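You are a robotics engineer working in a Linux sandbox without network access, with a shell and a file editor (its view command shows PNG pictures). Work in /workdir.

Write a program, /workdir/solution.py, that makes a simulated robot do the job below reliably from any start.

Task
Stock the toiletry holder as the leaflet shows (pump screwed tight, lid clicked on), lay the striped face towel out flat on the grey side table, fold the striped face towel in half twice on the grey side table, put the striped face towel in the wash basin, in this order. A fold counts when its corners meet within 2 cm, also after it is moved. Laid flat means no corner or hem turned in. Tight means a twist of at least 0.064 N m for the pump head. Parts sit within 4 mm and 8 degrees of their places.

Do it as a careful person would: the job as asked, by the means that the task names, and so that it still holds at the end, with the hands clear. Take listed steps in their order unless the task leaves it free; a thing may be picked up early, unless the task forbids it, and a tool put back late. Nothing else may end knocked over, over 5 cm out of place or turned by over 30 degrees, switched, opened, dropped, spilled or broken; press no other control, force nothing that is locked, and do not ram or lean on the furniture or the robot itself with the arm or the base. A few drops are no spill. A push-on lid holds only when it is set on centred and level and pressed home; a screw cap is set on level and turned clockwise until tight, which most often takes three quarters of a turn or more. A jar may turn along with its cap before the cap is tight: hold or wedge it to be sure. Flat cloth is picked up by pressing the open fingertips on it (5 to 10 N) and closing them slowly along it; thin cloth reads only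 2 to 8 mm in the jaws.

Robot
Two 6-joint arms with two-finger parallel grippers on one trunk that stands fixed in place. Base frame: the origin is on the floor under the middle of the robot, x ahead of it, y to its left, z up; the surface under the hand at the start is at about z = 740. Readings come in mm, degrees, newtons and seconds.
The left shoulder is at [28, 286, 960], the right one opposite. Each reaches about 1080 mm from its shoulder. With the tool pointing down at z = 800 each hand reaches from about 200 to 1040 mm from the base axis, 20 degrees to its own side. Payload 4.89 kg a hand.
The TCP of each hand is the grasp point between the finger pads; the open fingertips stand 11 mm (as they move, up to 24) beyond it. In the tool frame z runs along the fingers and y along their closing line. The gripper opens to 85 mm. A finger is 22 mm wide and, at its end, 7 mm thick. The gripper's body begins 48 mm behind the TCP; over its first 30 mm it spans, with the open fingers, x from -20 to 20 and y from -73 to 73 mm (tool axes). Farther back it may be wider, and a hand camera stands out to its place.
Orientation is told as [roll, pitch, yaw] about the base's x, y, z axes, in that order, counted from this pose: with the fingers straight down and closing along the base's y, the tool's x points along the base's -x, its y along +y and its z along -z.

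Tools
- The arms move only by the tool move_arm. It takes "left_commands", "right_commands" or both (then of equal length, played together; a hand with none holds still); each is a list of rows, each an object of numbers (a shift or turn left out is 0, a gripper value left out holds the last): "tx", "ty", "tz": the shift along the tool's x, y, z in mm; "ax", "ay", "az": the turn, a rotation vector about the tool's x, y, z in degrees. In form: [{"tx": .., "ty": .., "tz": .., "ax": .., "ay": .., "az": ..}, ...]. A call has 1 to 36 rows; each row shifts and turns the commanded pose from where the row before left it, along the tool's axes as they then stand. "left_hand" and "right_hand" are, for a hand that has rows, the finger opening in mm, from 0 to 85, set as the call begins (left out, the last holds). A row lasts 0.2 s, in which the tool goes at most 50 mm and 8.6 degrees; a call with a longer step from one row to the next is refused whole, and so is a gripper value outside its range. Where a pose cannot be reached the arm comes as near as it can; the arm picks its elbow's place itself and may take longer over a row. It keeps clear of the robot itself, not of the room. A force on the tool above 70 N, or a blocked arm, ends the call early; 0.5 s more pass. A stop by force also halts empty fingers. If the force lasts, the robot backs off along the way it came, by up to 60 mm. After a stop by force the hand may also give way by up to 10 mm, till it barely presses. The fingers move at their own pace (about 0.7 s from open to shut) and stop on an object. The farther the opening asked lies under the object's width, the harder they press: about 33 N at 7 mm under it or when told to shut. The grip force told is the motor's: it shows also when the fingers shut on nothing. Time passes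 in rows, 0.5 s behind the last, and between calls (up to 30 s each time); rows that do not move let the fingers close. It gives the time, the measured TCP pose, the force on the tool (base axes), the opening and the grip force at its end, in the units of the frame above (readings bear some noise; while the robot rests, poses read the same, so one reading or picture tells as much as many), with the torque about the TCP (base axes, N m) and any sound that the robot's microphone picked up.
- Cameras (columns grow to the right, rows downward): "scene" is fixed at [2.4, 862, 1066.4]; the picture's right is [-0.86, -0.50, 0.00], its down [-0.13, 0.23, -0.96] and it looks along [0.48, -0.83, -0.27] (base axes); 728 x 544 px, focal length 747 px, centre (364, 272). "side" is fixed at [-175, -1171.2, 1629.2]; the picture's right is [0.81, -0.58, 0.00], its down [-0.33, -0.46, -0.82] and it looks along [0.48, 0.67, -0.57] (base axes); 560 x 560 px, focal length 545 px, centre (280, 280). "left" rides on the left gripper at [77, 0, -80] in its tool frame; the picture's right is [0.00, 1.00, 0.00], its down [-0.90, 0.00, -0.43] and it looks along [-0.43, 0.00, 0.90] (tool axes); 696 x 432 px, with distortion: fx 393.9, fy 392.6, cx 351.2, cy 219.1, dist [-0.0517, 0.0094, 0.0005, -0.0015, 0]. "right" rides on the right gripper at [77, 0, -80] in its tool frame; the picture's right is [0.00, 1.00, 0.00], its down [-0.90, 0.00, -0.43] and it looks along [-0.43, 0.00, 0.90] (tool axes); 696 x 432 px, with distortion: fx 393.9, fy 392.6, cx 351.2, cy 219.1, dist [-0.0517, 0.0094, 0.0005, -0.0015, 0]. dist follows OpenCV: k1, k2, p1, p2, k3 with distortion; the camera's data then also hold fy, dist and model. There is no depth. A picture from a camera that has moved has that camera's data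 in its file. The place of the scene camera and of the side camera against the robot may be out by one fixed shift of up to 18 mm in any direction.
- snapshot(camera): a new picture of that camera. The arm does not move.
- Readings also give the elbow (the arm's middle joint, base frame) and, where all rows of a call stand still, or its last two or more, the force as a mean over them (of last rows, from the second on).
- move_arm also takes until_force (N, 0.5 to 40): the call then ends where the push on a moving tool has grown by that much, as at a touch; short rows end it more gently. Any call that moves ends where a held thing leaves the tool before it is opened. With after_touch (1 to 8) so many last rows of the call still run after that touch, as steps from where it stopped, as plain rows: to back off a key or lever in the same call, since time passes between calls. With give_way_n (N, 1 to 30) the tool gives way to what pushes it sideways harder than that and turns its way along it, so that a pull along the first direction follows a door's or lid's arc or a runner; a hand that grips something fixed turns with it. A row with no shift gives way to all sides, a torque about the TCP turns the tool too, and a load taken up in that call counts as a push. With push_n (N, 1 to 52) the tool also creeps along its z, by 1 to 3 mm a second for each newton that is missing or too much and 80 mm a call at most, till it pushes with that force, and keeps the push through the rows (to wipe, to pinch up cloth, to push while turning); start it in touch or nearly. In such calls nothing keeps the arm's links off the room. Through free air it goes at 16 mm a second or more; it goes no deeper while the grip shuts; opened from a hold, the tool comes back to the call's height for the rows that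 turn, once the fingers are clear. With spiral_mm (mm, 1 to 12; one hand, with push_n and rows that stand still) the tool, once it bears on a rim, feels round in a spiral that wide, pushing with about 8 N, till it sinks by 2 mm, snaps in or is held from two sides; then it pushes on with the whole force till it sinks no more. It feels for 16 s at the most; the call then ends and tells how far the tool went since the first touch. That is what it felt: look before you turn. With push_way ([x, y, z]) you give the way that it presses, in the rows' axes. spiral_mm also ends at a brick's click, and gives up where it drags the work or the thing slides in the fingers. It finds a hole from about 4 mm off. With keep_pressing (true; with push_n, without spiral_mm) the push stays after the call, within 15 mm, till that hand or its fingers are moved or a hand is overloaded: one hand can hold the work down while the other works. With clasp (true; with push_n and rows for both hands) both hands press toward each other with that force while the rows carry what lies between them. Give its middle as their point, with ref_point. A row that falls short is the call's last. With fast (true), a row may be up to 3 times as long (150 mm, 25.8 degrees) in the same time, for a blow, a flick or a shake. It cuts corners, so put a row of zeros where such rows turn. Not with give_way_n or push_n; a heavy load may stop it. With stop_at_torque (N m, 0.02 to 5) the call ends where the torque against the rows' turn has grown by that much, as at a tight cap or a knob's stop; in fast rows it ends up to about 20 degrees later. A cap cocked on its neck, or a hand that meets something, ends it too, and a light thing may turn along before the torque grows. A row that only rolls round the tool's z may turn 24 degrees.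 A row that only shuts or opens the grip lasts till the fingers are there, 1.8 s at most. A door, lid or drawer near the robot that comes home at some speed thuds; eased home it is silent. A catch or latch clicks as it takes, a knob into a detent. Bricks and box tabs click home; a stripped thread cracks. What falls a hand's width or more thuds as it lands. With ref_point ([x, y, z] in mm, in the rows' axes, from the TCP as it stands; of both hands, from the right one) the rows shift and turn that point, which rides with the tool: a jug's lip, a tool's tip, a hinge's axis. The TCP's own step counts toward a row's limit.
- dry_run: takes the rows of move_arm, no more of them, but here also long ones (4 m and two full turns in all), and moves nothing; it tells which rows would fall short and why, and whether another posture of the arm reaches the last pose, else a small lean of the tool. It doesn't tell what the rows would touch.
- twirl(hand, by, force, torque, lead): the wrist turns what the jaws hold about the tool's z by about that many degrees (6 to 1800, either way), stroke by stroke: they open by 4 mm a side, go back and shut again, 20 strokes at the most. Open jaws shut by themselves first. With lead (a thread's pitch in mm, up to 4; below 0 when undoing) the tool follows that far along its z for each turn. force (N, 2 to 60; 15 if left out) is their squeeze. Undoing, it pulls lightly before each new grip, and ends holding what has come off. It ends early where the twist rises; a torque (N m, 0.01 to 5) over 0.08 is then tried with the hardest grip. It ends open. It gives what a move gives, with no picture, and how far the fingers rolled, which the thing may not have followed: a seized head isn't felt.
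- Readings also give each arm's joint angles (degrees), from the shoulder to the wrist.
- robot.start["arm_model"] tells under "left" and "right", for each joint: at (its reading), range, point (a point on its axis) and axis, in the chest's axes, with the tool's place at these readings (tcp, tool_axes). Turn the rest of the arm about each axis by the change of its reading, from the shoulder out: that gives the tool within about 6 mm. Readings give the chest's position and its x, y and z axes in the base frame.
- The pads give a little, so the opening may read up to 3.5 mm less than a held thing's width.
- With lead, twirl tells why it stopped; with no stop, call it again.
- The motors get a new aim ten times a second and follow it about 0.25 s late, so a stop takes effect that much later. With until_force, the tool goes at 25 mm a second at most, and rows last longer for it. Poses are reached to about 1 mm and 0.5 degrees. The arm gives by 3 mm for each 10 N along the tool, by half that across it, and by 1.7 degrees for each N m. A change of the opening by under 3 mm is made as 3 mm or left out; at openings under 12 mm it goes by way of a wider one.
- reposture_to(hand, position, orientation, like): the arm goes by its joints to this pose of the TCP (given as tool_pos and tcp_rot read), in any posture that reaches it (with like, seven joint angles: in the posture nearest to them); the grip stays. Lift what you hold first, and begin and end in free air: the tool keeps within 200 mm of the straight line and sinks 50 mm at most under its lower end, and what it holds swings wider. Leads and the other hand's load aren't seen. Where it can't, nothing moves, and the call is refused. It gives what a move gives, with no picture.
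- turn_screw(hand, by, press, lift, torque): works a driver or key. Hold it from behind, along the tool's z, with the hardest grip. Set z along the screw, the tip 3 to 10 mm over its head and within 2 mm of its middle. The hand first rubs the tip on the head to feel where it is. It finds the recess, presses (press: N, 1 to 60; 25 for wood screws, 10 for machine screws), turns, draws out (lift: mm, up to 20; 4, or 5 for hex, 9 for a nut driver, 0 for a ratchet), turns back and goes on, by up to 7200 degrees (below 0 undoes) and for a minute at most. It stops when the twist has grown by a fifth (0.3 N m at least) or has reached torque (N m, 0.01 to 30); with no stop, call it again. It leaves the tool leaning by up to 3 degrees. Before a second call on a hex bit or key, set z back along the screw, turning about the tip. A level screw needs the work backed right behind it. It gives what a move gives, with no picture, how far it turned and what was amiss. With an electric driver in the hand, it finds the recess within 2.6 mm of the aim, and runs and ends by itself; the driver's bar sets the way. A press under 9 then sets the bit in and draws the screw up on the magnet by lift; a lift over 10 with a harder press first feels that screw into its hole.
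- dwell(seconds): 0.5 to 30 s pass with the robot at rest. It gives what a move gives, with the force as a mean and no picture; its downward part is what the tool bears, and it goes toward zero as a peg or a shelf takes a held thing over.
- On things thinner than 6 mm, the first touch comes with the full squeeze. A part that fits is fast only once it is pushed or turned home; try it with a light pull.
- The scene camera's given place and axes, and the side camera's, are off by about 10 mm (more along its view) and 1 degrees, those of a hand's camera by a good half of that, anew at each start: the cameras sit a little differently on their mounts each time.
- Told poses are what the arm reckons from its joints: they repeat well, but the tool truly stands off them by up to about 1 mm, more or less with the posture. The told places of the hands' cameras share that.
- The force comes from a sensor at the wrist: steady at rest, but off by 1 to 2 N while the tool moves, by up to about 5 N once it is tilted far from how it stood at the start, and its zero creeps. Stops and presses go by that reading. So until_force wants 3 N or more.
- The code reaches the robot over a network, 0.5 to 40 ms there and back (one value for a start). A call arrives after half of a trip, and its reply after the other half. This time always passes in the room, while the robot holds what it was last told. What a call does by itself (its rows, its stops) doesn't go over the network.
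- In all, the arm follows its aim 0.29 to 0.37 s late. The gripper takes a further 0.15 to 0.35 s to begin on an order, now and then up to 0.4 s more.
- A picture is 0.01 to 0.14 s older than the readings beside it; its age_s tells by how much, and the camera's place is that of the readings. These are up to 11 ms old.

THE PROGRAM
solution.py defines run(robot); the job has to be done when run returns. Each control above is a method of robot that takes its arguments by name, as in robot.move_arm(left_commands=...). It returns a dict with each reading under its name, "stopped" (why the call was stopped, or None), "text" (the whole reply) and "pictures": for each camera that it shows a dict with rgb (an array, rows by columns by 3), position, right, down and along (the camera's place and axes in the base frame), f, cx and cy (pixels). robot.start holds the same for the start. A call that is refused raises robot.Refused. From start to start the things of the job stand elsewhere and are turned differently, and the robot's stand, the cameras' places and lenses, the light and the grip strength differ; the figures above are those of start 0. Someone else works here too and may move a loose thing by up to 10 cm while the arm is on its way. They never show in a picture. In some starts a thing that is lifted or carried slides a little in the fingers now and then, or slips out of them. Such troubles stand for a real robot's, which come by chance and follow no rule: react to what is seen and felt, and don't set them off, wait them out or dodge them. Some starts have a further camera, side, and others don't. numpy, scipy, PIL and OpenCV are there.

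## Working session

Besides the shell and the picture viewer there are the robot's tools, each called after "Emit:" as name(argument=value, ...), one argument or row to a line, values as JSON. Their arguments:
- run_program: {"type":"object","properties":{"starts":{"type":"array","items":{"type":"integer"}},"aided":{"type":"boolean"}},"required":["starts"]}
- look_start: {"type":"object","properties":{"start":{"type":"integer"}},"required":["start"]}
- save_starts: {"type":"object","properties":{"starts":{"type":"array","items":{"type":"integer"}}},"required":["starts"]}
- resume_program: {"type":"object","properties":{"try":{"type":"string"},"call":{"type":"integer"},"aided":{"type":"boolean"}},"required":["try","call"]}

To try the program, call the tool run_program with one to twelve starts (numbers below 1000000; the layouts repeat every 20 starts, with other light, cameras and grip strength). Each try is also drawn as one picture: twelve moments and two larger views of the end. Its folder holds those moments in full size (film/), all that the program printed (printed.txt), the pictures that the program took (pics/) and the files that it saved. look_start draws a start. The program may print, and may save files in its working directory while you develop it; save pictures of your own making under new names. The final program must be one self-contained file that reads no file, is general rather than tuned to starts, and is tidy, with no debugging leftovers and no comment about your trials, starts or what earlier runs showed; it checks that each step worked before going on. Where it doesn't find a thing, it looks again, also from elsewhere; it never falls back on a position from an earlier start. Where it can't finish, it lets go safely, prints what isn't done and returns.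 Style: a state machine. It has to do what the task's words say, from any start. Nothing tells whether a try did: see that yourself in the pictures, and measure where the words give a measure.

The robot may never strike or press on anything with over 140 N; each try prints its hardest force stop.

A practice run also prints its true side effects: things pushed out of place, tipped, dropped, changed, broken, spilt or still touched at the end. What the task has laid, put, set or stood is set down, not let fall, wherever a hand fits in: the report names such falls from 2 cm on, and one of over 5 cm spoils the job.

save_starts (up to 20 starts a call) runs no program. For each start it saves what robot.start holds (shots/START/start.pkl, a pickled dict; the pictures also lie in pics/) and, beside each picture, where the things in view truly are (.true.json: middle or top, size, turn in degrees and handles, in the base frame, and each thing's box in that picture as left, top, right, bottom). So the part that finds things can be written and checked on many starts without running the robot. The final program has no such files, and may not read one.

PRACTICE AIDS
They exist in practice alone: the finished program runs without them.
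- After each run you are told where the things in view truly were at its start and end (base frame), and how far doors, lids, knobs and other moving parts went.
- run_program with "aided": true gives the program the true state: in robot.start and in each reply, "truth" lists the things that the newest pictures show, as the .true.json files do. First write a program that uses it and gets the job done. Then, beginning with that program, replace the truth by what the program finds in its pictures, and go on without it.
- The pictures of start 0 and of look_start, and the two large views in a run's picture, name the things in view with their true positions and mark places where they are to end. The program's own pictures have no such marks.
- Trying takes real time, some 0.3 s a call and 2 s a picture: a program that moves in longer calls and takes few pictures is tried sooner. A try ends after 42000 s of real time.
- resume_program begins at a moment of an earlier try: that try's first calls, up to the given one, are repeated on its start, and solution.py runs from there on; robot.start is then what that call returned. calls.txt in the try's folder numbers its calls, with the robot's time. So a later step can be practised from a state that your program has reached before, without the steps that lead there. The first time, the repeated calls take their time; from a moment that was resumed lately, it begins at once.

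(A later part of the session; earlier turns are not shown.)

```bash
cd /workdir; ls; wc -l prog/*; cat build.sh
```

```text
ba.json
ba.py
build.sh
dev_tail.py
devlib.py
dims.py
dims2.py
dv.py
ed.py
lg.py
lib.py
mont.py
notes.txt
nts.py
o1.txt
o2.txt
pics
prog
rectv.py
runs
shots
solution.py
src
start0
t1.py
t10.py
t2.py
t3.py
t4.py
t5.py
t6.py
t7.py
t8.py
t9.py
t_cal.py
t_dry.py
t_find.py
t_hold.py
t_plan.py
t_table.py
tc.py
times.py
tl.py
truth.py
v
x.py
x1.py
   83 prog/00_head.py
  142 prog/10_shapes.py
  169 prog/20_vision.py
  154 prog/25_parts.py
  133 prog/30_table.py
  109 prog/35_cloth.py
  157 prog/40_robot.py
  158 prog/50_plan.py
  158 prog/55_scene.py
  350 prog/60_stock.py
  340 prog/70_towel.py
 1953 total
#!/bin/bash
# build.sh [extra files] -> solution.py ; lib.py is always the plain concatenation of prog/
cd /workdir; cat prog/*.py > lib.py; cat prog/*.py "$@" > solution.py
```

```bash
cd /workdir; cat prog/70_towel.py
```

```text
SIDES = {'left': 1, 'right': -1}

# A pinch: the opening of the fingers, how far inside the hem their middle is, and how far they lean.
Pinch = collections.namedtuple('Pinch', 'opening inset tilt')
P = dict(along=Pinch(40, 10, 9), athwart=Pinch(40, 14, 0), lay=(24, 0, 5, 4), long=Pinch(44, 14, 0), flop1=28, drop1=(24, 0, 14, 95),
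         short=Pinch(44, 14, 0), flop2=24, drop2=(24, 0, 22, 145), stow=Pinch(50, 14, 0), stow_end=(110, 22), lays=2)


def pinch_pose(point, inward, yaw, pinch):
    """The tool's pose with the outer fingertip on the table beside the hem, and the inner one over the cloth."""
    tip = point + pinch.inset * inward
    tip[2] = TABLE_TOP + (pinch.opening / 2 + 7) * math.sin(math.radians(pinch.tilt))
    return turn(-pinch.tilt * across(inward), tip) @ backed(tool_pose(tip, yaw), finger_reach(pinch.opening))


def tip_pose(point, height, yaw, opening=4.0, lean=np.zeros(3)):
    """The tool's pose with its fingertips at a height over a point of the table."""
    tip = vec(point[0], point[1], TABLE_TOP + height)
    return turn(across(lean), tip) @ backed(tool_pose(tip, yaw), finger_reach(opening))


def arc(start, end, rise, height, yaw, tilt):
    """The poses that carry a pinched hem over the cloth and down to a height."""
    way = (end - start) * (1, 1, 0)
    return [tip_pose(start + part * way, lift * rise + part * height, yaw, lean=tilt * part * unit(way))
            for part, lift in ((0.07, 0.37), (0.25, 0.82), (0.5, 0.93), (0.78, 0.42), (0.93, 0.13), (1, 0))]


class Job(Stocking):
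    """Adds the states that deal with the towel."""

    def __init__(self, robot):
        super().__init__(robot)
        self.spot = self.basin_home = None
        self.misses = dict.fromkeys(HANDS, 0)
        self.lays = 0

    def move_both(self, ways, **options):
        if P.get('split'):
            for poses in zip(*ways.values()):
                stopped = self.hands.follow({hand: [pose] for hand, pose in zip(ways, poses)}, **options)
                if stopped:
                    break
        else:
            stopped = self.hands.follow(ways, **options)
        if stopped:
            raise Setback(f'a hand was stopped: {stopped}')

    def towel_view(self, hand):
        """A picture without the leaflet, whose drawings have the towel's colour."""
        view = self.hands.snapshot(hand)
        face = [(0, y, z) for y in np.linspace(-222, 222, 9) for z in np.linspace(0, 310, 9)]
        view.blank(carry(self.scene.poses['leaflet'], face))
        return view

    def outline(self, views, height=CLOTH_TOP):
        middle = self.scene.table[:2, 3]
        return Outline(views, (middle - TABLE_SIZE / 2 + 8, middle + TABLE_SIZE / 2 - 8), height)

    def look_down(self, centre, distance):
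        """A picture from each hand that can get over its side of a place."""
        goals = {}
        for hand, side in SIDES.items():
            self.rise(hand, 900)
            poses = (viewpoint(centre + side * 130 * Y, distance, 0, pitch) for pitch in (20, 10, 0))
            goals[hand] = next((pose for pose in poses if self.hands.arms[hand].strain(pose) < 2), PARKED[hand])
        self.fly(**goals)
        return [self.towel_view(hand) for hand in HANDS if goals[hand] is not PARKED[hand]]

    def see_towel(self, centre, distance=430):
        """The towel's outline; if a part of it is not in sight, the hands look from other places too."""
        views = []
        for aside in (-20, -70, 60):
            views += self.look_down(centre + aside * X, distance)
            towel = self.outline(views)
            if towel.whole:
                break
            centre, distance = towel.middle if towel.area > 2000 else self.spot, distance + 40
        if towel.area < 8000:
            raise Setback('the towel was not found')
        note('  towel', towel.whole, towel.area, towel.corners()[:, :2].round(1).tolist(), round(towel.unevenness(), 1))
        return towel

    def map_towel(self):
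        scene = self.scene
        self.rise()
        self.fly(left=PARKED['left'])
        views = self.look_round(carry(scene.table, (-110, -220, 0)), 400, ((-70, 10), (0, -10), (0, 35), (70, 10)), 'right')
        views += self.look_round(carry(scene.table, (-110, -330, 0)), 420, [(0, 15)], 'right')
        self.hands.calibrate('right', views)
        basin, share = find_basin(views, scene.table)
        note('  basin', place_of(basin), heading(basin[:3, 0]), share)
        scene.poses['basin'] = self.basin_home = basin
        near = scene.table[0, 3] - TABLE_SIZE[0] / 2
        x = near + np.clip(scene.poses['leaflet'][0, 3] - near - TOWEL_WIDTH - 80, 25, 90) + TOWEL_WIDTH / 2
        rims = np.vstack([carry(scene.board, ring(160, 120, 0, 10)[0]), carry(scene.poses['holder'], ring(110, 48, 0, 10)[0])])
        left = rims[np.abs(rims[:, 0] - x) < TOWEL_WIDTH / 2 + 50, 1].min()
        wanted = left - 30 - TOWEL_LENGTH - 60 - 105
        y = min(max(wanted, scene.table[1, 3] - TABLE_SIZE[1] / 2 + 50), basin[1, 3])
        self.spot = vec(x, left - 30 - TOWEL_LENGTH / 2 + np.clip(y - wanted, -30, 60) / 3, TABLE_TOP)
        note('  room', self.spot, wanted - basin[1, 3], y - basin[1, 3])
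        if y < basin[1, 3] - 5:
            self.slide_basin(vec(basin[0, 3], y, TABLE_TOP))
        scene.heaps = scene.heaps[:1]
        return 'spread'

    def slide_basin(self, goal):
        """Pushes the basin by its right wall with two fingers, which also set it straight."""
        hands, basin = self.hands, self.scene.poses['basin']
        away = goal[1] < basin[1, 3]
        start = carry(basin, (0, -105 + (45 if away else -36), 0))
        end = goal + (-105 + (14 if away else -11)) * Y
        ways = [[tip_pose(start, 150, yaw, 85), tip_pose(start, 32, yaw, 85), tip_pose(end, 32, yaw, 85)] for yaw in (-90, 90)]
        over, down, pushed = min(ways, key=lambda way: sum(map(hands.arms['right'].strain, way)))
        self.fly(right=over)
        self.move(raised(down, 35), hand='right')
        if hands.go(down, hand='right', step=5, until_force=6):
            raise Setback('the fingers met the rim of the basin')
        stopped = hands.go(pushed, hand='right', step=10, until_force=20)
        note('  pushed', stopped, hands.force('right'))
        self.move(shift((6 if away else -6) * Y) @ hands.pose('right'), raised(hands.pose('right'), 120), hand='right')
        self.scene.poses['basin'] = shift(goal)

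    def clearance(self, hand, tool, opening):
        """How far a hand that pinches there stays from the things; negative if it cannot get there."""
        if max(self.hands.arms[hand].strain(raised(tool, height)) for height in (0, 130)) == math.inf:
            return -1.0
        return Bodies(self.scene.things()).gaps(carry(tool, hand_points(opening))).min()

    def pinch(self, tools, marks, opening):
        """Presses the open fingertips on the cloth and closes them; returns the hands that have caught it.

        On the way down each hand checks that its marks, points of the outline, are still in their places.
        """
        hands = self.hands
        idle = {hand: PARKED[hand] for hand in HANDS if hand not in tools}
        self.fly(opening, **idle, **{hand: raised(tool, 130) for hand, tool in tools.items()})
        for hand in tools:
            towel = self.outline([self.towel_view(hand)])
            offsets = np.array([towel.tip(mark).place - mark for mark in marks[hand]])
            note('  hover', hand, offsets[:, :2].round(1).tolist())
            if norm(offsets).min() > 15:
                raise Setback('the towel is not where it was')
            tools[hand] = shift(offsets[norm(offsets) <= 15].mean(0) * (1, 1, 0)) @ tools[hand]
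        self.move_both({hand: [raised(tool, 45)] for hand, tool in tools.items()})
        landing = dict(tools)
        for _ in tools:
            if landing and hands.follow({hand: [raised(tool, 3)] for hand, tool in landing.items()}, step=5, until_force=4):
                del landing[max(landing, key=lambda hand: hands.force(hand)[2])]
            else:
                break
        hands.send({hand: [STILL] * 3 for hand in tools}, push_n=7)
        hands.send({hand: [STILL] for hand in tools}, 0, push_n=7)
        note('  pinched', [(hands.width(hand), (place_of(hands.pose(hand)) - place_of(tool)).round(1).tolist()) for hand, tool in tools.items()])
        return self.holders(tools)

    def holders(self, names=HANDS):
        return [hand for hand in names if 1 < self.hands.width(hand) < 35]

    def let_go(self, names, opening=24):
        hands = self.hands
        note('  let go', [(hands.width(hand), place_of(hands.pose(hand)).tolist(), hands.force(hand).tolist()) for hand in names])
        hands.send({hand: [STILL] for hand in names}, opening)
        hands.follow({hand: [raised(hands.pose(hand), 70)] for hand in names}, step=14)

    def tip_pinch(self, hand, tip):
        """The tool's pose for pinching a tip of the outline, or None. After a miss it is tried the other way."""
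        ways = [(pinch, (heading(tip.inward) + twist - 60 * SIDES[hand]) % 180 - 90) for pinch, twist in ((P['along'], 0), (P['athwart'], 90))]
        along_first = (tip.plain or abs(ways[0][1]) < 45) == (self.misses[hand] % 2 == 0)
        for pinch, off in ways if along_first else ways[::-1]:
            for yaw in (off, off - math.copysign(180, off)):
                tool = pinch_pose(tip.place, tip.inward, 60 * SIDES[hand] + yaw, pinch)
                if abs(yaw) < 115 and self.clearance(hand, tool, pinch.opening) > 4:
                    return tool
        return None

    def choose_tips(self, towel):
        """The tips that are most likely the ends of a long hem, or else one tip; and the poses to pinch them."""
        tips = towel.tips()
        note('  tips', [(*tip.place[:2].round().tolist(), round(heading(tip.inward)), tip.plain) for tip in tips])

        def cost(choice):
            places = [tip.place for tip in choice.values()]
            span = norm(places[0] - places[-1])
            return abs(span - TOWEL_LENGTH) + P.get('unplain', 20) * sum(not tip.plain for tip in choice.values()) + 0.2 * np.mean(places, 0)[0]

        choices = [dict(zip(HANDS, pair)) for pair in itertools.permutations(tips, 2)
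                   if pair[0].place[1] - pair[1].place[1] > max(abs(pair[0].place[0] - pair[1].place[0]), 170)]
        for choice in sorted(choices + [{hand: tip} for hand in HANDS for tip in tips], key=cost):
            tools = {hand: self.tip_pinch(hand, tip) for hand, tip in choice.items()}
            if all(tool is not None for tool in tools.values()) and (len(tools) == 1 or hands_apart(*tools.values())):
                return choice, tools
        raise Setback('no corner of the towel can be pinched')

    def spread(self):
        """Looks whether the towel lies flat; if not, takes it up by its corners."""
        towel = self.see_towel(self.spot)
        if towel.whole and towel.unevenness() < P.get('even', 9) + max(self.lays - 2, 0) and self.lays >= P['lays']:
            return 'fold_long'
        if self.lays > 6:
            return 'done'
        tips, tools = self.choose_tips(towel)
        note('  chosen', {hand: (*tip.place[:2].round().tolist(), round(heading(tools[hand][:3, 1]) - 90)) for hand, tip in tips.items()})
        caught = self.pinch(tools, {hand: [tip.place] for hand, tip in tips.items()}, P['along'].opening)
        if len(caught) < len(tools):
            self.let_go(tools, 30)
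            for hand in set(tools) - set(caught):
                self.misses[hand] += 1
            raise Setback('a corner was missed')
        self.misses = dict.fromkeys(HANDS, 0)
        return 'lay' if len(caught) == 2 else 'trail'

    def lay(self):
        """Lifts the towel by two corners, draws it taut and lays it down toward the robot."""
        hands = self.hands
        opening, tilt, height, ease = P['lay']

        def pair_at(x, half, height, lean=0):
            return {hand: tip_pose(self.spot + (x, side * half, 0), height, 60 * side, lean=-lean * X) for hand, side in SIDES.items()}

        def half_span():
            return norm(place_of(hands.pose('left')) - place_of(hands.pose('right'))) / 2

        far, near = TOWEL_WIDTH / 2, -TOWEL_WIDTH / 2
        half = max(half_span() - 12, 115)
        hands.follow({hand: [raised(hands.pose(hand), 100), pose] for hand, pose in pair_at(far + 45, half, 285).items()}, step=35)
        if len(self.holders()) == 2:
            hands.follow({hand: [pose] for hand, pose in pair_at(far + 45, 255, 285).items()}, step=3, until_force=3)
        note('  taut', round(2 * half_span()), hands.force('left'), hands.force('right'), hands.width('left'), hands.width('right'))
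        if len(self.holders()) < 2 or half_span() < 160:
            return 'trail'
        half = half_span() - ease
        way = [pair_at(x, half, lift, lean) for x, lift, lean in ((far + 15, 270, 0), (far - 30, 240, 0), (near + 60, 50, tilt), (near + 25, height + 12, tilt), (near + 5, height, tilt))]
        hands.follow({hand: [poses[hand] for poses in way] for hand in HANDS}, step=30)
        self.let_go(HANDS, opening)
        self.lays += 1
        return 'spread'

    def trail(self):
        """Lets the towel hang from one hand, and draws it out on the table so that its corners show."""
        hands = self.hands
        for hand in self.holders()[:1]:
            side, other = SIDES[hand], HANDS[hand == 'left']
            hands.grip(60, other)
            self.rise(other, 1050)
            self.fly(**{other: PARKED[other]})
            start, end = self.spot + (140, -side * 150, 0), self.spot + (-125, side * 205, 0)
            way = [raised(hands.pose(hand), 100)]
            way += [tip_pose(start + part * (end - start), height, 60 * side) for part, height in ((0, 490), (0.08, 450), (0.9, 45), (1, 6))]
            if not hands.go(*way, hand=hand, step=35):
                self.let_go([hand])
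        self.lays += 1
        return 'spread'

    def fold_over(self, ends, pinch, flop, drop):
        """Carries each hand's point of the hem over to its mate.

        `ends` gives for each hand: its point and the mate, the corners next to them, and the hand's yaw.
        """
        hands = self.hands
        opening, tilt, height, rise = drop
        ways = {hand: unit(end - start) for hand, (start, end, *_) in ends.items()}
        tools = {hand: pinch_pose(start, ways[hand], yaw, pinch) for hand, (start, *_, yaw) in ends.items()}
        note('  clear', [round(self.clearance(hand, tool, pinch.opening)) for hand, tool in tools.items()])
        if len(self.pinch(tools, {hand: end[2] for hand, end in ends.items()}, pinch.opening)) < len(tools):
            self.let_go(tools, 30)
            raise Setback('the hem was missed')
        starts = {hand: place_of(hands.pose(hand)) for hand in ends}
        goals = {hand: end - (flop + pinch.opening / 4) * ways[hand] for hand, (_, end, *_) in ends.items()}
        self.move_both({hand: arc(starts[hand], goals[hand], rise, height, ends[hand][-1], tilt)[:4] for hand in ends}, step=30)
        for hand, (_, end, _, mate, _) in ends.items():
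            towel = self.outline([self.towel_view(hand)])
            index = int((towel.points @ (ways[hand] + unit(mate - end)) - 0.3 * norm(towel.points - mate)).argmax())
            moved = towel.corner(index) - mate
            note('  mate', hand, mate[:2], moved[:2])
            if norm(moved) < 35:
                goals[hand] = end + moved - flop * ways[hand]
        self.move_both({hand: arc(starts[hand], goals[hand], rise, height, ends[hand][-1], tilt)[4:] for hand in ends}, step=15)
        self.let_go(ends, opening)

    def fold_long(self):
        """Lays the far hem on the near one."""
        near_left, near_right, far_right, far_left = self.see_towel(self.spot).corners()
        hem = unit(far_left + near_left - far_right - near_right)
        ends = {hand: (far - 16 * SIDES[hand] * hem, near - 16 * SIDES[hand] * hem, [far], near, heading(hem) - 90 + 90 * SIDES[hand])
                for hand, far, near in (('left', far_left, near_left), ('right', far_right, near_right))}
        P['split'] = True
        self.fold_over(ends, P['long'], P['flop1'], P['drop1'])
        return 'fold_short'

    def fold_short(self):
        """Lays the left end on the right one."""
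        near_left, near_right, far_right, far_left = self.see_towel(self.spot - 68 * X, 350).corners()
        along = unit(near_right - near_left)
        ends = {'left': (near_left + 64 * across(along), near_right + 64 * across(along), [near_left], near_right, heading(along) + 90)}
        self.fold_over(ends, P['short'], P['flop2'], P['drop2'])
        P['split'] = False
        return 'stow'

    def stow(self):
        """Takes the folded towel by its crease and lays it lengthwise in the basin."""
        hands, scene = self.hands, self.scene
        towel = self.see_towel(self.spot - (68, 150, 0), 350)
        basin, share = find_basin(towel.views + self.look_round(place_of(scene.poses['basin']), 400, [(0, 15)], 'right'), scene.table)
        note('  basin', place_of(basin), heading(basin[:3, 0]), share)
        scene.poses['basin'] = basin
        near_left, near_right, far_right, far_left = towel.corners()
        crease, hems = (near_left + far_left) / 2, (near_right + far_right) / 2
        along = unit(hems - crease)
        yaw = heading(along) + 90
        start = crease - 8 * along
        if not self.pinch({'right': pinch_pose(start, along, yaw, P['stow'])}, {'right': [near_right, near_left]}, P['stow'].opening):
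            raise Setback('the crease was missed')
        end, height = P['stow_end']
        yaw_in = heading(basin[:3, 0]) - 90
        way = [tip_pose(start + run * along, lift, yaw) for run, lift in ((25, 60), (70, 140), (110, 215), (110, 290))]
        way += [tip_pose(carry(basin, (x, 0, 0)), lift, yaw_in) for x, lift in ((-125, 290), (-120, 225))]
        self.move(*way, hand='right', step=30, rest=3)
        self.robot_look()
        way = [tip_pose(carry(basin, (x, 0, 0)), lift, yaw_in) for x, lift in ((-105, 205), (-70, 175), (end - 45, 60), (end - 18, height + 14), (end, height))]
        self.move(*way, hand='right', step=22)
        self.let_go(['right'], 36)
        return 'finish'

    def robot_look(self):
        self.hands.robot.snapshot(camera='scene')

    def finish(self):
        basin = self.scene.poses['basin']
        views = self.look_round(place_of(basin), 300, [(0, 20), (-70, 15)], 'right')
        if norm(place_of(basin) - place_of(self.basin_home)) > 35:
            self.slide_basin(place_of(self.basin_home))
        self.look_round(place_of(basin), 300, [(0, 20)], 'right')
        return 'done'


def hands_apart(left, right):
    return Bodies([(hand_shape(45), left)]).gaps(carry(right, hand_points(45))).min() >= 20
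```

```bash
cd /workdir; cat prog/00_head.py prog/35_cloth.py prog/40_robot.py
```

```text
"""Stocks the toiletry holder, lays the face towel flat, folds it twice and puts it in the basin.

Lengths are in mm, angles in degrees and forces in N. A pose is a 4 x 4 matrix in the base frame.
"""
import collections
import functools
import itertools
import math

import cv2
import numpy as np
from scipy.ndimage import gaussian_filter1d, minimum_filter1d
from scipy.optimize import least_squares
from scipy.spatial.transform import Rotation


# ---------------------------------------------------------------------------------------------
# Geometry
# ---------------------------------------------------------------------------------------------

X, Y, Z = np.eye(3)


def vec(*values):
    return np.array(values, float)


def norm(v):
    return np.linalg.norm(v, axis=-1)


def unit(v):
    return v / np.maximum(norm(v), 1e-9)[..., None]


def frame(axes=np.eye(3), origin=(0, 0, 0)):
    pose = np.eye(4)
    pose[:3, :3], pose[:3, 3] = axes, origin
    return pose


def shift(offset):
    return frame(origin=offset)


def turn(rotation_vector, about=np.zeros(3)):
    axes = cv2.Rodrigues(np.radians(np.asarray(rotation_vector, float)))[0]
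    return frame(axes, about - axes @ about)


def inverse(pose):
    return frame(pose[:3, :3].T, -pose[:3, :3].T @ pose[:3, 3])


def place_of(pose):
    return pose[:3, 3]


def carry(pose, points):
    return np.asarray(points, float) @ pose[:3, :3].T + pose[:3, 3]


def turn_between(first, second):
    """The rotation vector, in the first pose's axes, that leads to the second pose's axes."""
    return np.degrees(Rotation.from_matrix(first[:3, :3].T @ second[:3, :3]).as_rotvec())


def angle_between(u, v):
    return math.degrees(math.acos(np.clip(unit(u) @ unit(v), -1, 1)))


def heading(direction):
    return math.degrees(math.atan2(direction[1], direction[0]))


def wrapped(angle):
    return (angle + 180) % 360 - 180


def tool_pose(position, yaw=0.0, pitch=0.0):
    """With no yaw and pitch, the fingers point down and close along the base's y."""
    return shift(position) @ turn(yaw * Z) @ turn((180 + pitch) * Y)



# ---------------------------------------------------------------------------------------------
# The towel's outline
# ---------------------------------------------------------------------------------------------

TOWEL_LENGTH, TOWEL_WIDTH = 416.0, 272.0
CLOTH_TOP = TABLE_TOP + 3

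# A point of the outline, the direction into the cloth, and whether it is a corner that lies flat and free.
Tip = collections.namedtuple('Tip', 'place inward plain')


def yellowness(view):
    red, green, blue = np.moveaxis(cv2.GaussianBlur(view.rgb.astype(np.float32), (0, 0), 0.7), 2, 0)
    return np.clip(((green - blue) / (red + 20) - 0.24) * 8 + 0.5, 0, 1) * (red > green)


def disc(diameter):
    return cv2.getStructuringElement(cv2.MORPH_ELLIPSE, (diameter, diameter))


def across(direction):
    return np.cross(Z, direction)


class Loop:
    """A closed line: points a millimetre apart, anticlockwise."""

    def __init__(self, points):
        closed = np.vstack([points, points[:1]])
        run = np.cumsum(norm(closed - np.vstack([points[:1], points])))
        even = np.column_stack([np.interp(np.arange(0, run[-1] + 0.5), run, axis) for axis in closed.T])
        self.points = gaussian_filter1d(even, 1.5, axis=0, mode='wrap')

    def stretch(self, index, first, last):
        return self.points[np.arange(index + first, index + last) % len(self.points)]

    def nearest(self, point):
        return int(norm((self.points - point)[:, :2]).argmin())

    def wedge(self, index, reach):
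        """The direction inward at a point, and the angle that the line makes there."""
        before, after = (unit(self.stretch(index, *ends).mean(0) - self.points[index])
                         for ends in ((-reach, -8), (8, reach)))
        inward = unit(across(after - before))
        return inward, angle_between(before, inward) + angle_between(after, inward)

    def corner(self, index):
        """Where the straight stretches before and after a point meet."""
        sides = [self.stretch(index, *ends)[:, :2] for ends in ((-40, -7), (7, 40))]
        normals = np.array([np.linalg.svd(side - side.mean(0))[2][1] for side in sides])
        levels = [normal @ side.mean(0) for normal, side in zip(normals, sides)]
        pull = 1e-3 * np.eye(2)
        place = np.linalg.solve(normals.T @ normals + pull, normals.T @ levels + pull @ self.points[index, :2])
        return vec(*place, self.points[index, 2])


class Outline(Loop):
    """The towel's outline on a level plane. It is `whole` if the pictures show all of it."""

    def __init__(self, views, area, height=CLOTH_TOP):
        origin, size = vec(*area[0], 0), np.subtract(*area[::-1]).astype(int)
        cells = np.moveaxis(np.indices((*size, 1)), 0, -1)[:, :, 0]
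        share = map_of(views, height, yellowness, (origin + cells).astype(np.float32))
        mask = cv2.morphologyEx((share > 0.65).astype(np.uint8), cv2.MORPH_OPEN, disc(3))
        mask = cv2.morphologyEx(mask, cv2.MORPH_CLOSE, disc(35))
        contours, _ = cv2.findContours(mask, cv2.RETR_EXTERNAL, cv2.CHAIN_APPROX_NONE)
        contour = max(contours, key=cv2.contourArea, default=np.zeros((1, 1, 2), np.int32))

        def placed(line):
            return origin + np.column_stack([line[:, 0, 1], line[:, 0, 0], np.full(len(line), height)])

        super().__init__(placed(contour))
        self.hull = Loop(placed(contour[np.sort(cv2.convexHull(contour, returnPoints=False)[:, 0])]))
        unseen = cv2.dilate(np.isnan(share).astype(np.uint8), disc(7))
        self.area = cv2.contourArea(contour)
        self.whole = self.area > 8000 and not unseen[contour[:, 0, 1], contour[:, 0, 0]].any()
        self.middle, self.views = (self.points.min(0) + self.points.max(0)) / 2, views

    def tip(self, point):
        index = self.nearest(point)
        (inward, angle), corner = self.wedge(index, 30), self.corner(index)
        rays = np.array([turn(way * Z)[:3, :3] @ inward for way in range(-39, 40, 3)])
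        fan = corner + 7 * inward + np.arange(32)[:, None, None] * rays
        yellow, shades = (map_of(self.views, 0, feature, fan) for feature in (yellowness, brightness))
        plain = abs(angle - 98) < 18 and norm(corner - self.points[index]) < 6 and yellow.min() > 0.8 and np.ptp(shades) < 0.7
        return Tip(corner if plain else self.points[index], inward, bool(plain))

    def tips(self):
        """The places where the outline stands out sharply."""
        angles = np.array([self.hull.wedge(index, 22)[1] for index in range(len(self.hull.points))])
        sharpest = (angles == minimum_filter1d(angles, 41, mode='wrap')) & (angles < 145)
        return [self.tip(point) for point in self.hull.points[sharpest]]

    def corners(self):
        """The corners of a four-sided outline: near left, near right, far right, far left."""
        slant = (cv2.minAreaRect(self.points[:, :2].astype(np.float32))[2] + 45) % 90 - 45
        return np.array([self.corner(int((self.points @ turn((slant + way) * Z)[:3, 0]).argmax()))
                         for way in (135, -135, -45, 45)])

    def unevenness(self):
        """How far the outline strays from that of the towel lying flat, at the most."""
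        ideal = ring(TOWEL_WIDTH / 2, TOWEL_LENGTH / 2, 0, 1)[0]
        corners = self.corners()
        pose = shift(corners.mean(0)) @ turn(heading(corners[2:].sum(0) - corners[:2].sum(0)) * Z)
        local = np.abs(carry(inverse(pose), self.points)[:, :2]) - (TOWEL_WIDTH / 2, TOWEL_LENGTH / 2)
        missed = norm(carry(pose, ideal)[::4, None] - self.points[::2]).min(1)
        return max(np.abs(local.max(1)).max(), missed.max())

# ---------------------------------------------------------------------------------------------
# The robot
# ---------------------------------------------------------------------------------------------

HANDS = ('left', 'right')
STILL = {'tx': 0.0}


class Setback(Exception):
    """A step did not go as planned."""


class Arm:
    """The kinematics of an arm in its usual posture, with the elbow and the wrist up."""

    def __init__(self, model, chest, tool):
        real = norm(np.array(model['axis'])) > 0.5
        self.rest, self.range = np.array(model['at'])[real], np.array(model['range'])[real]
        self.points = carry(chest, model['point'])[real]
        self.axes = unit(np.array(model['axis'])[real] @ chest[:3, :3].T)
        self.tool = tool

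    def forward(self, angles):
        """The tool's pose, and a point on each joint's axis and its direction."""
        pose, points, axes = np.eye(4), [], []
        for point, axis, angle in zip(self.points, self.axes, angles - self.rest):
            points.append(carry(pose, point))
            axes.append(pose[:3, :3] @ axis)
            pose = pose @ turn(axis * angle, point)
        return pose @ self.tool, np.array(points), np.array(axes)

    def solve(self, goal):
        """The joint angles for a pose of the tool, or None if it is out of reach."""
        angles = self.rest.copy()
        angles[-1] -= heading(self.tool[:3, :3].T @ goal[:3, 0] + self.tool[:3, :3].T @ np.cross(goal[:3, 1], -Z))
        for _ in range(25):
            pose, points, axes = self.forward(angles)
            twist = cv2.Rodrigues(goal[:3, :3] @ pose[:3, :3].T)[0][:, 0]
            miss = np.concatenate([place_of(goal) - place_of(pose), 200 * twist])
            if norm(miss) < 0.5:
                angles[-1] = wrapped(angles[-1])
                return angles if np.all((angles > self.range[:, 0]) & (angles < self.range[:, 1])) else None
            effect = np.vstack([np.cross(axes, place_of(pose) - points).T, 200 * axes.T])
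            step = np.degrees(np.linalg.solve(effect.T @ effect + 50 * np.eye(6), effect.T @ miss))
            angles += step * min(1, 25 / np.abs(step).max())
        return None

    def strain(self, pose):
        """A cost that grows toward the limits of the arm; infinite beyond them."""
        angles = self.solve(pose)
        if angles is None:
            return math.inf
        room = np.minimum(angles - self.range[:, 0], self.range[:, 1] - angles)
        elbow, wrist, hand = angles[2:5]
        near_trunk = norm(carry(pose, [(0, 0, -242), (85, 0, -90)])[:, :2]).min() < 260
        near_shoulder = elbow > 157.5 or elbow > 128 and wrist < 112 - (157.5 - elbow) * 0.8
        if room.min() < 3 or elbow < 12 or not 18 < hand < 162 or near_trunk or near_shoulder:
            return math.inf
        return np.sum(np.maximum(1 - room / 15, 0)) + max(30 - elbow, 0) / 10 + ((hand - 90) / 60) ** 4

    def sweep(self, start, goal, count):
        """Poses along the straight line, turned the way that keeps the wrist within its range."""
        first, last = self.solve(start), self.solve(goal)
        poses = []
        for part in np.linspace(0, 1, count + 1)[1:-1]:
            if first is None or last is None:
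                axes = (start @ turn(part * turn_between(start, goal)))[:3, :3]
            else:
                axes = self.forward(first + part * (last - first))[0][:3, :3]
            poses.append(frame(axes, place_of(start) + part * (place_of(goal) - place_of(start))))
        return poses + [goal]


class Hands:
    """Moves the hands through poses, and keeps the last readings."""

    def __init__(self, robot):
        self.robot, self.readings = robot, dict(robot.start)
        chest = frame(np.transpose(robot.start['chest axes']), robot.start['chest position'])
        self.arms = {hand: Arm(robot.start['arm_model'][hand], chest, self.pose(hand)) for hand in HANDS}
        self.mounts = dict.fromkeys(HANDS)
        self.albums = {hand: [] for hand in HANDS}
        self.sounds = ''

    def pose(self, hand='left'):
        axes = Rotation.from_euler('xyz', self.readings[hand + '_tcp_rot'], degrees=True).as_matrix()
        return frame(axes, self.readings[hand + '_tool_pos']) @ turn(180 * Y)

    def width(self, hand='left'):
        return self.readings[hand + '_grip_width']

    def force(self, hand='left'):
        return np.array(self.readings[hand + '_ft_force'], float)

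    def moment(self, hand='left'):
        return np.array(self.readings[hand + '_moment'], float)

    def wrist(self, hand='left'):
        return self.readings[hand + '_joint angles'][-1]

    def send(self, rows, opening=None, **options):
        """Plays each hand's rows; returns why they were stopped, or None."""
        if opening is not None:
            options.update({hand + '_hand': float(np.clip(opening, 0, 85)) for hand in rows})
        for first in range(0, len(next(iter(rows.values()))), 36):
            commands = {hand + '_commands': steps[first:first + 36] for hand, steps in rows.items()}
            reply = self.robot.move_arm(**commands, **options)
            self.readings.update(reply)
            self.sounds += str(reply.get('heard', ''))
            if self.readings['stopped']:
                break
        return self.readings['stopped']

    def follow(self, ways, step=45.0, twist=8.0, rest=0, **options):
        """Takes each hand through its poses, in rows of at most `step` mm and `twist` degrees."""
        now, rows = {hand: self.pose(hand) for hand in ways}, {hand: [] for hand in ways}
        for goals in zip(*ways.values()):
            legs = {hand: (place_of(goal) - place_of(now[hand]), turn_between(now[hand], goal))
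                    for hand, goal in zip(ways, goals)}
            count = math.ceil(max(max(norm(way) / step, norm(spin) / twist, 1) for way, spin in legs.values()))
            for hand, (way, spin) in legs.items():
                for _ in range(count):
                    move = now[hand][:3, :3].T @ way / count
                    rows[hand].append(dict(zip(('tx', 'ty', 'tz', 'ax', 'ay', 'az'), map(float, (*move, *spin / count)))))
                    now[hand] = now[hand] @ shift(move) @ turn(spin / count)
        return self.send({hand: steps + [STILL] * rest for hand, steps in rows.items()}, **options)

    def go(self, *poses, hand='left', **options):
        return self.follow({hand: poses}, **options)

    def grip(self, opening, hand='left'):
        self.send({hand: [STILL]}, opening)
        return self.width(hand)

    def arrived(self, pose, hand='left'):
        now = self.pose(hand)
        return norm(place_of(now) - place_of(pose)) < 5 and norm(turn_between(now, pose)) < 3

    def snapshot(self, hand='left'):
        picture = self.robot.snapshot(camera=hand)['pictures'][hand]
        return View(picture, self.pose(hand), self.width(hand), self.mounts[hand])

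    def calibrate(self, hand, views):
        """Improves the known mount of a hand's camera, until it rests on a dozen pictures."""
        if len(self.albums[hand]) < 12:
            self.albums[hand] += views
            self.mounts[hand] = calibrate(self.albums[hand])
            for view in views:
                view.mount = self.mounts[hand]


def viewpoint(target, distance, yaw, pitch):
    """The tool's pose from which its camera sees the target a little above the picture's middle."""
    axes = tool_pose((0, 0, 0), yaw, pitch)[:3, :3]
    return frame(axes, target - axes @ (vec(77, 0, -80) + distance * vec(-0.29, 0, 0.957)))
```

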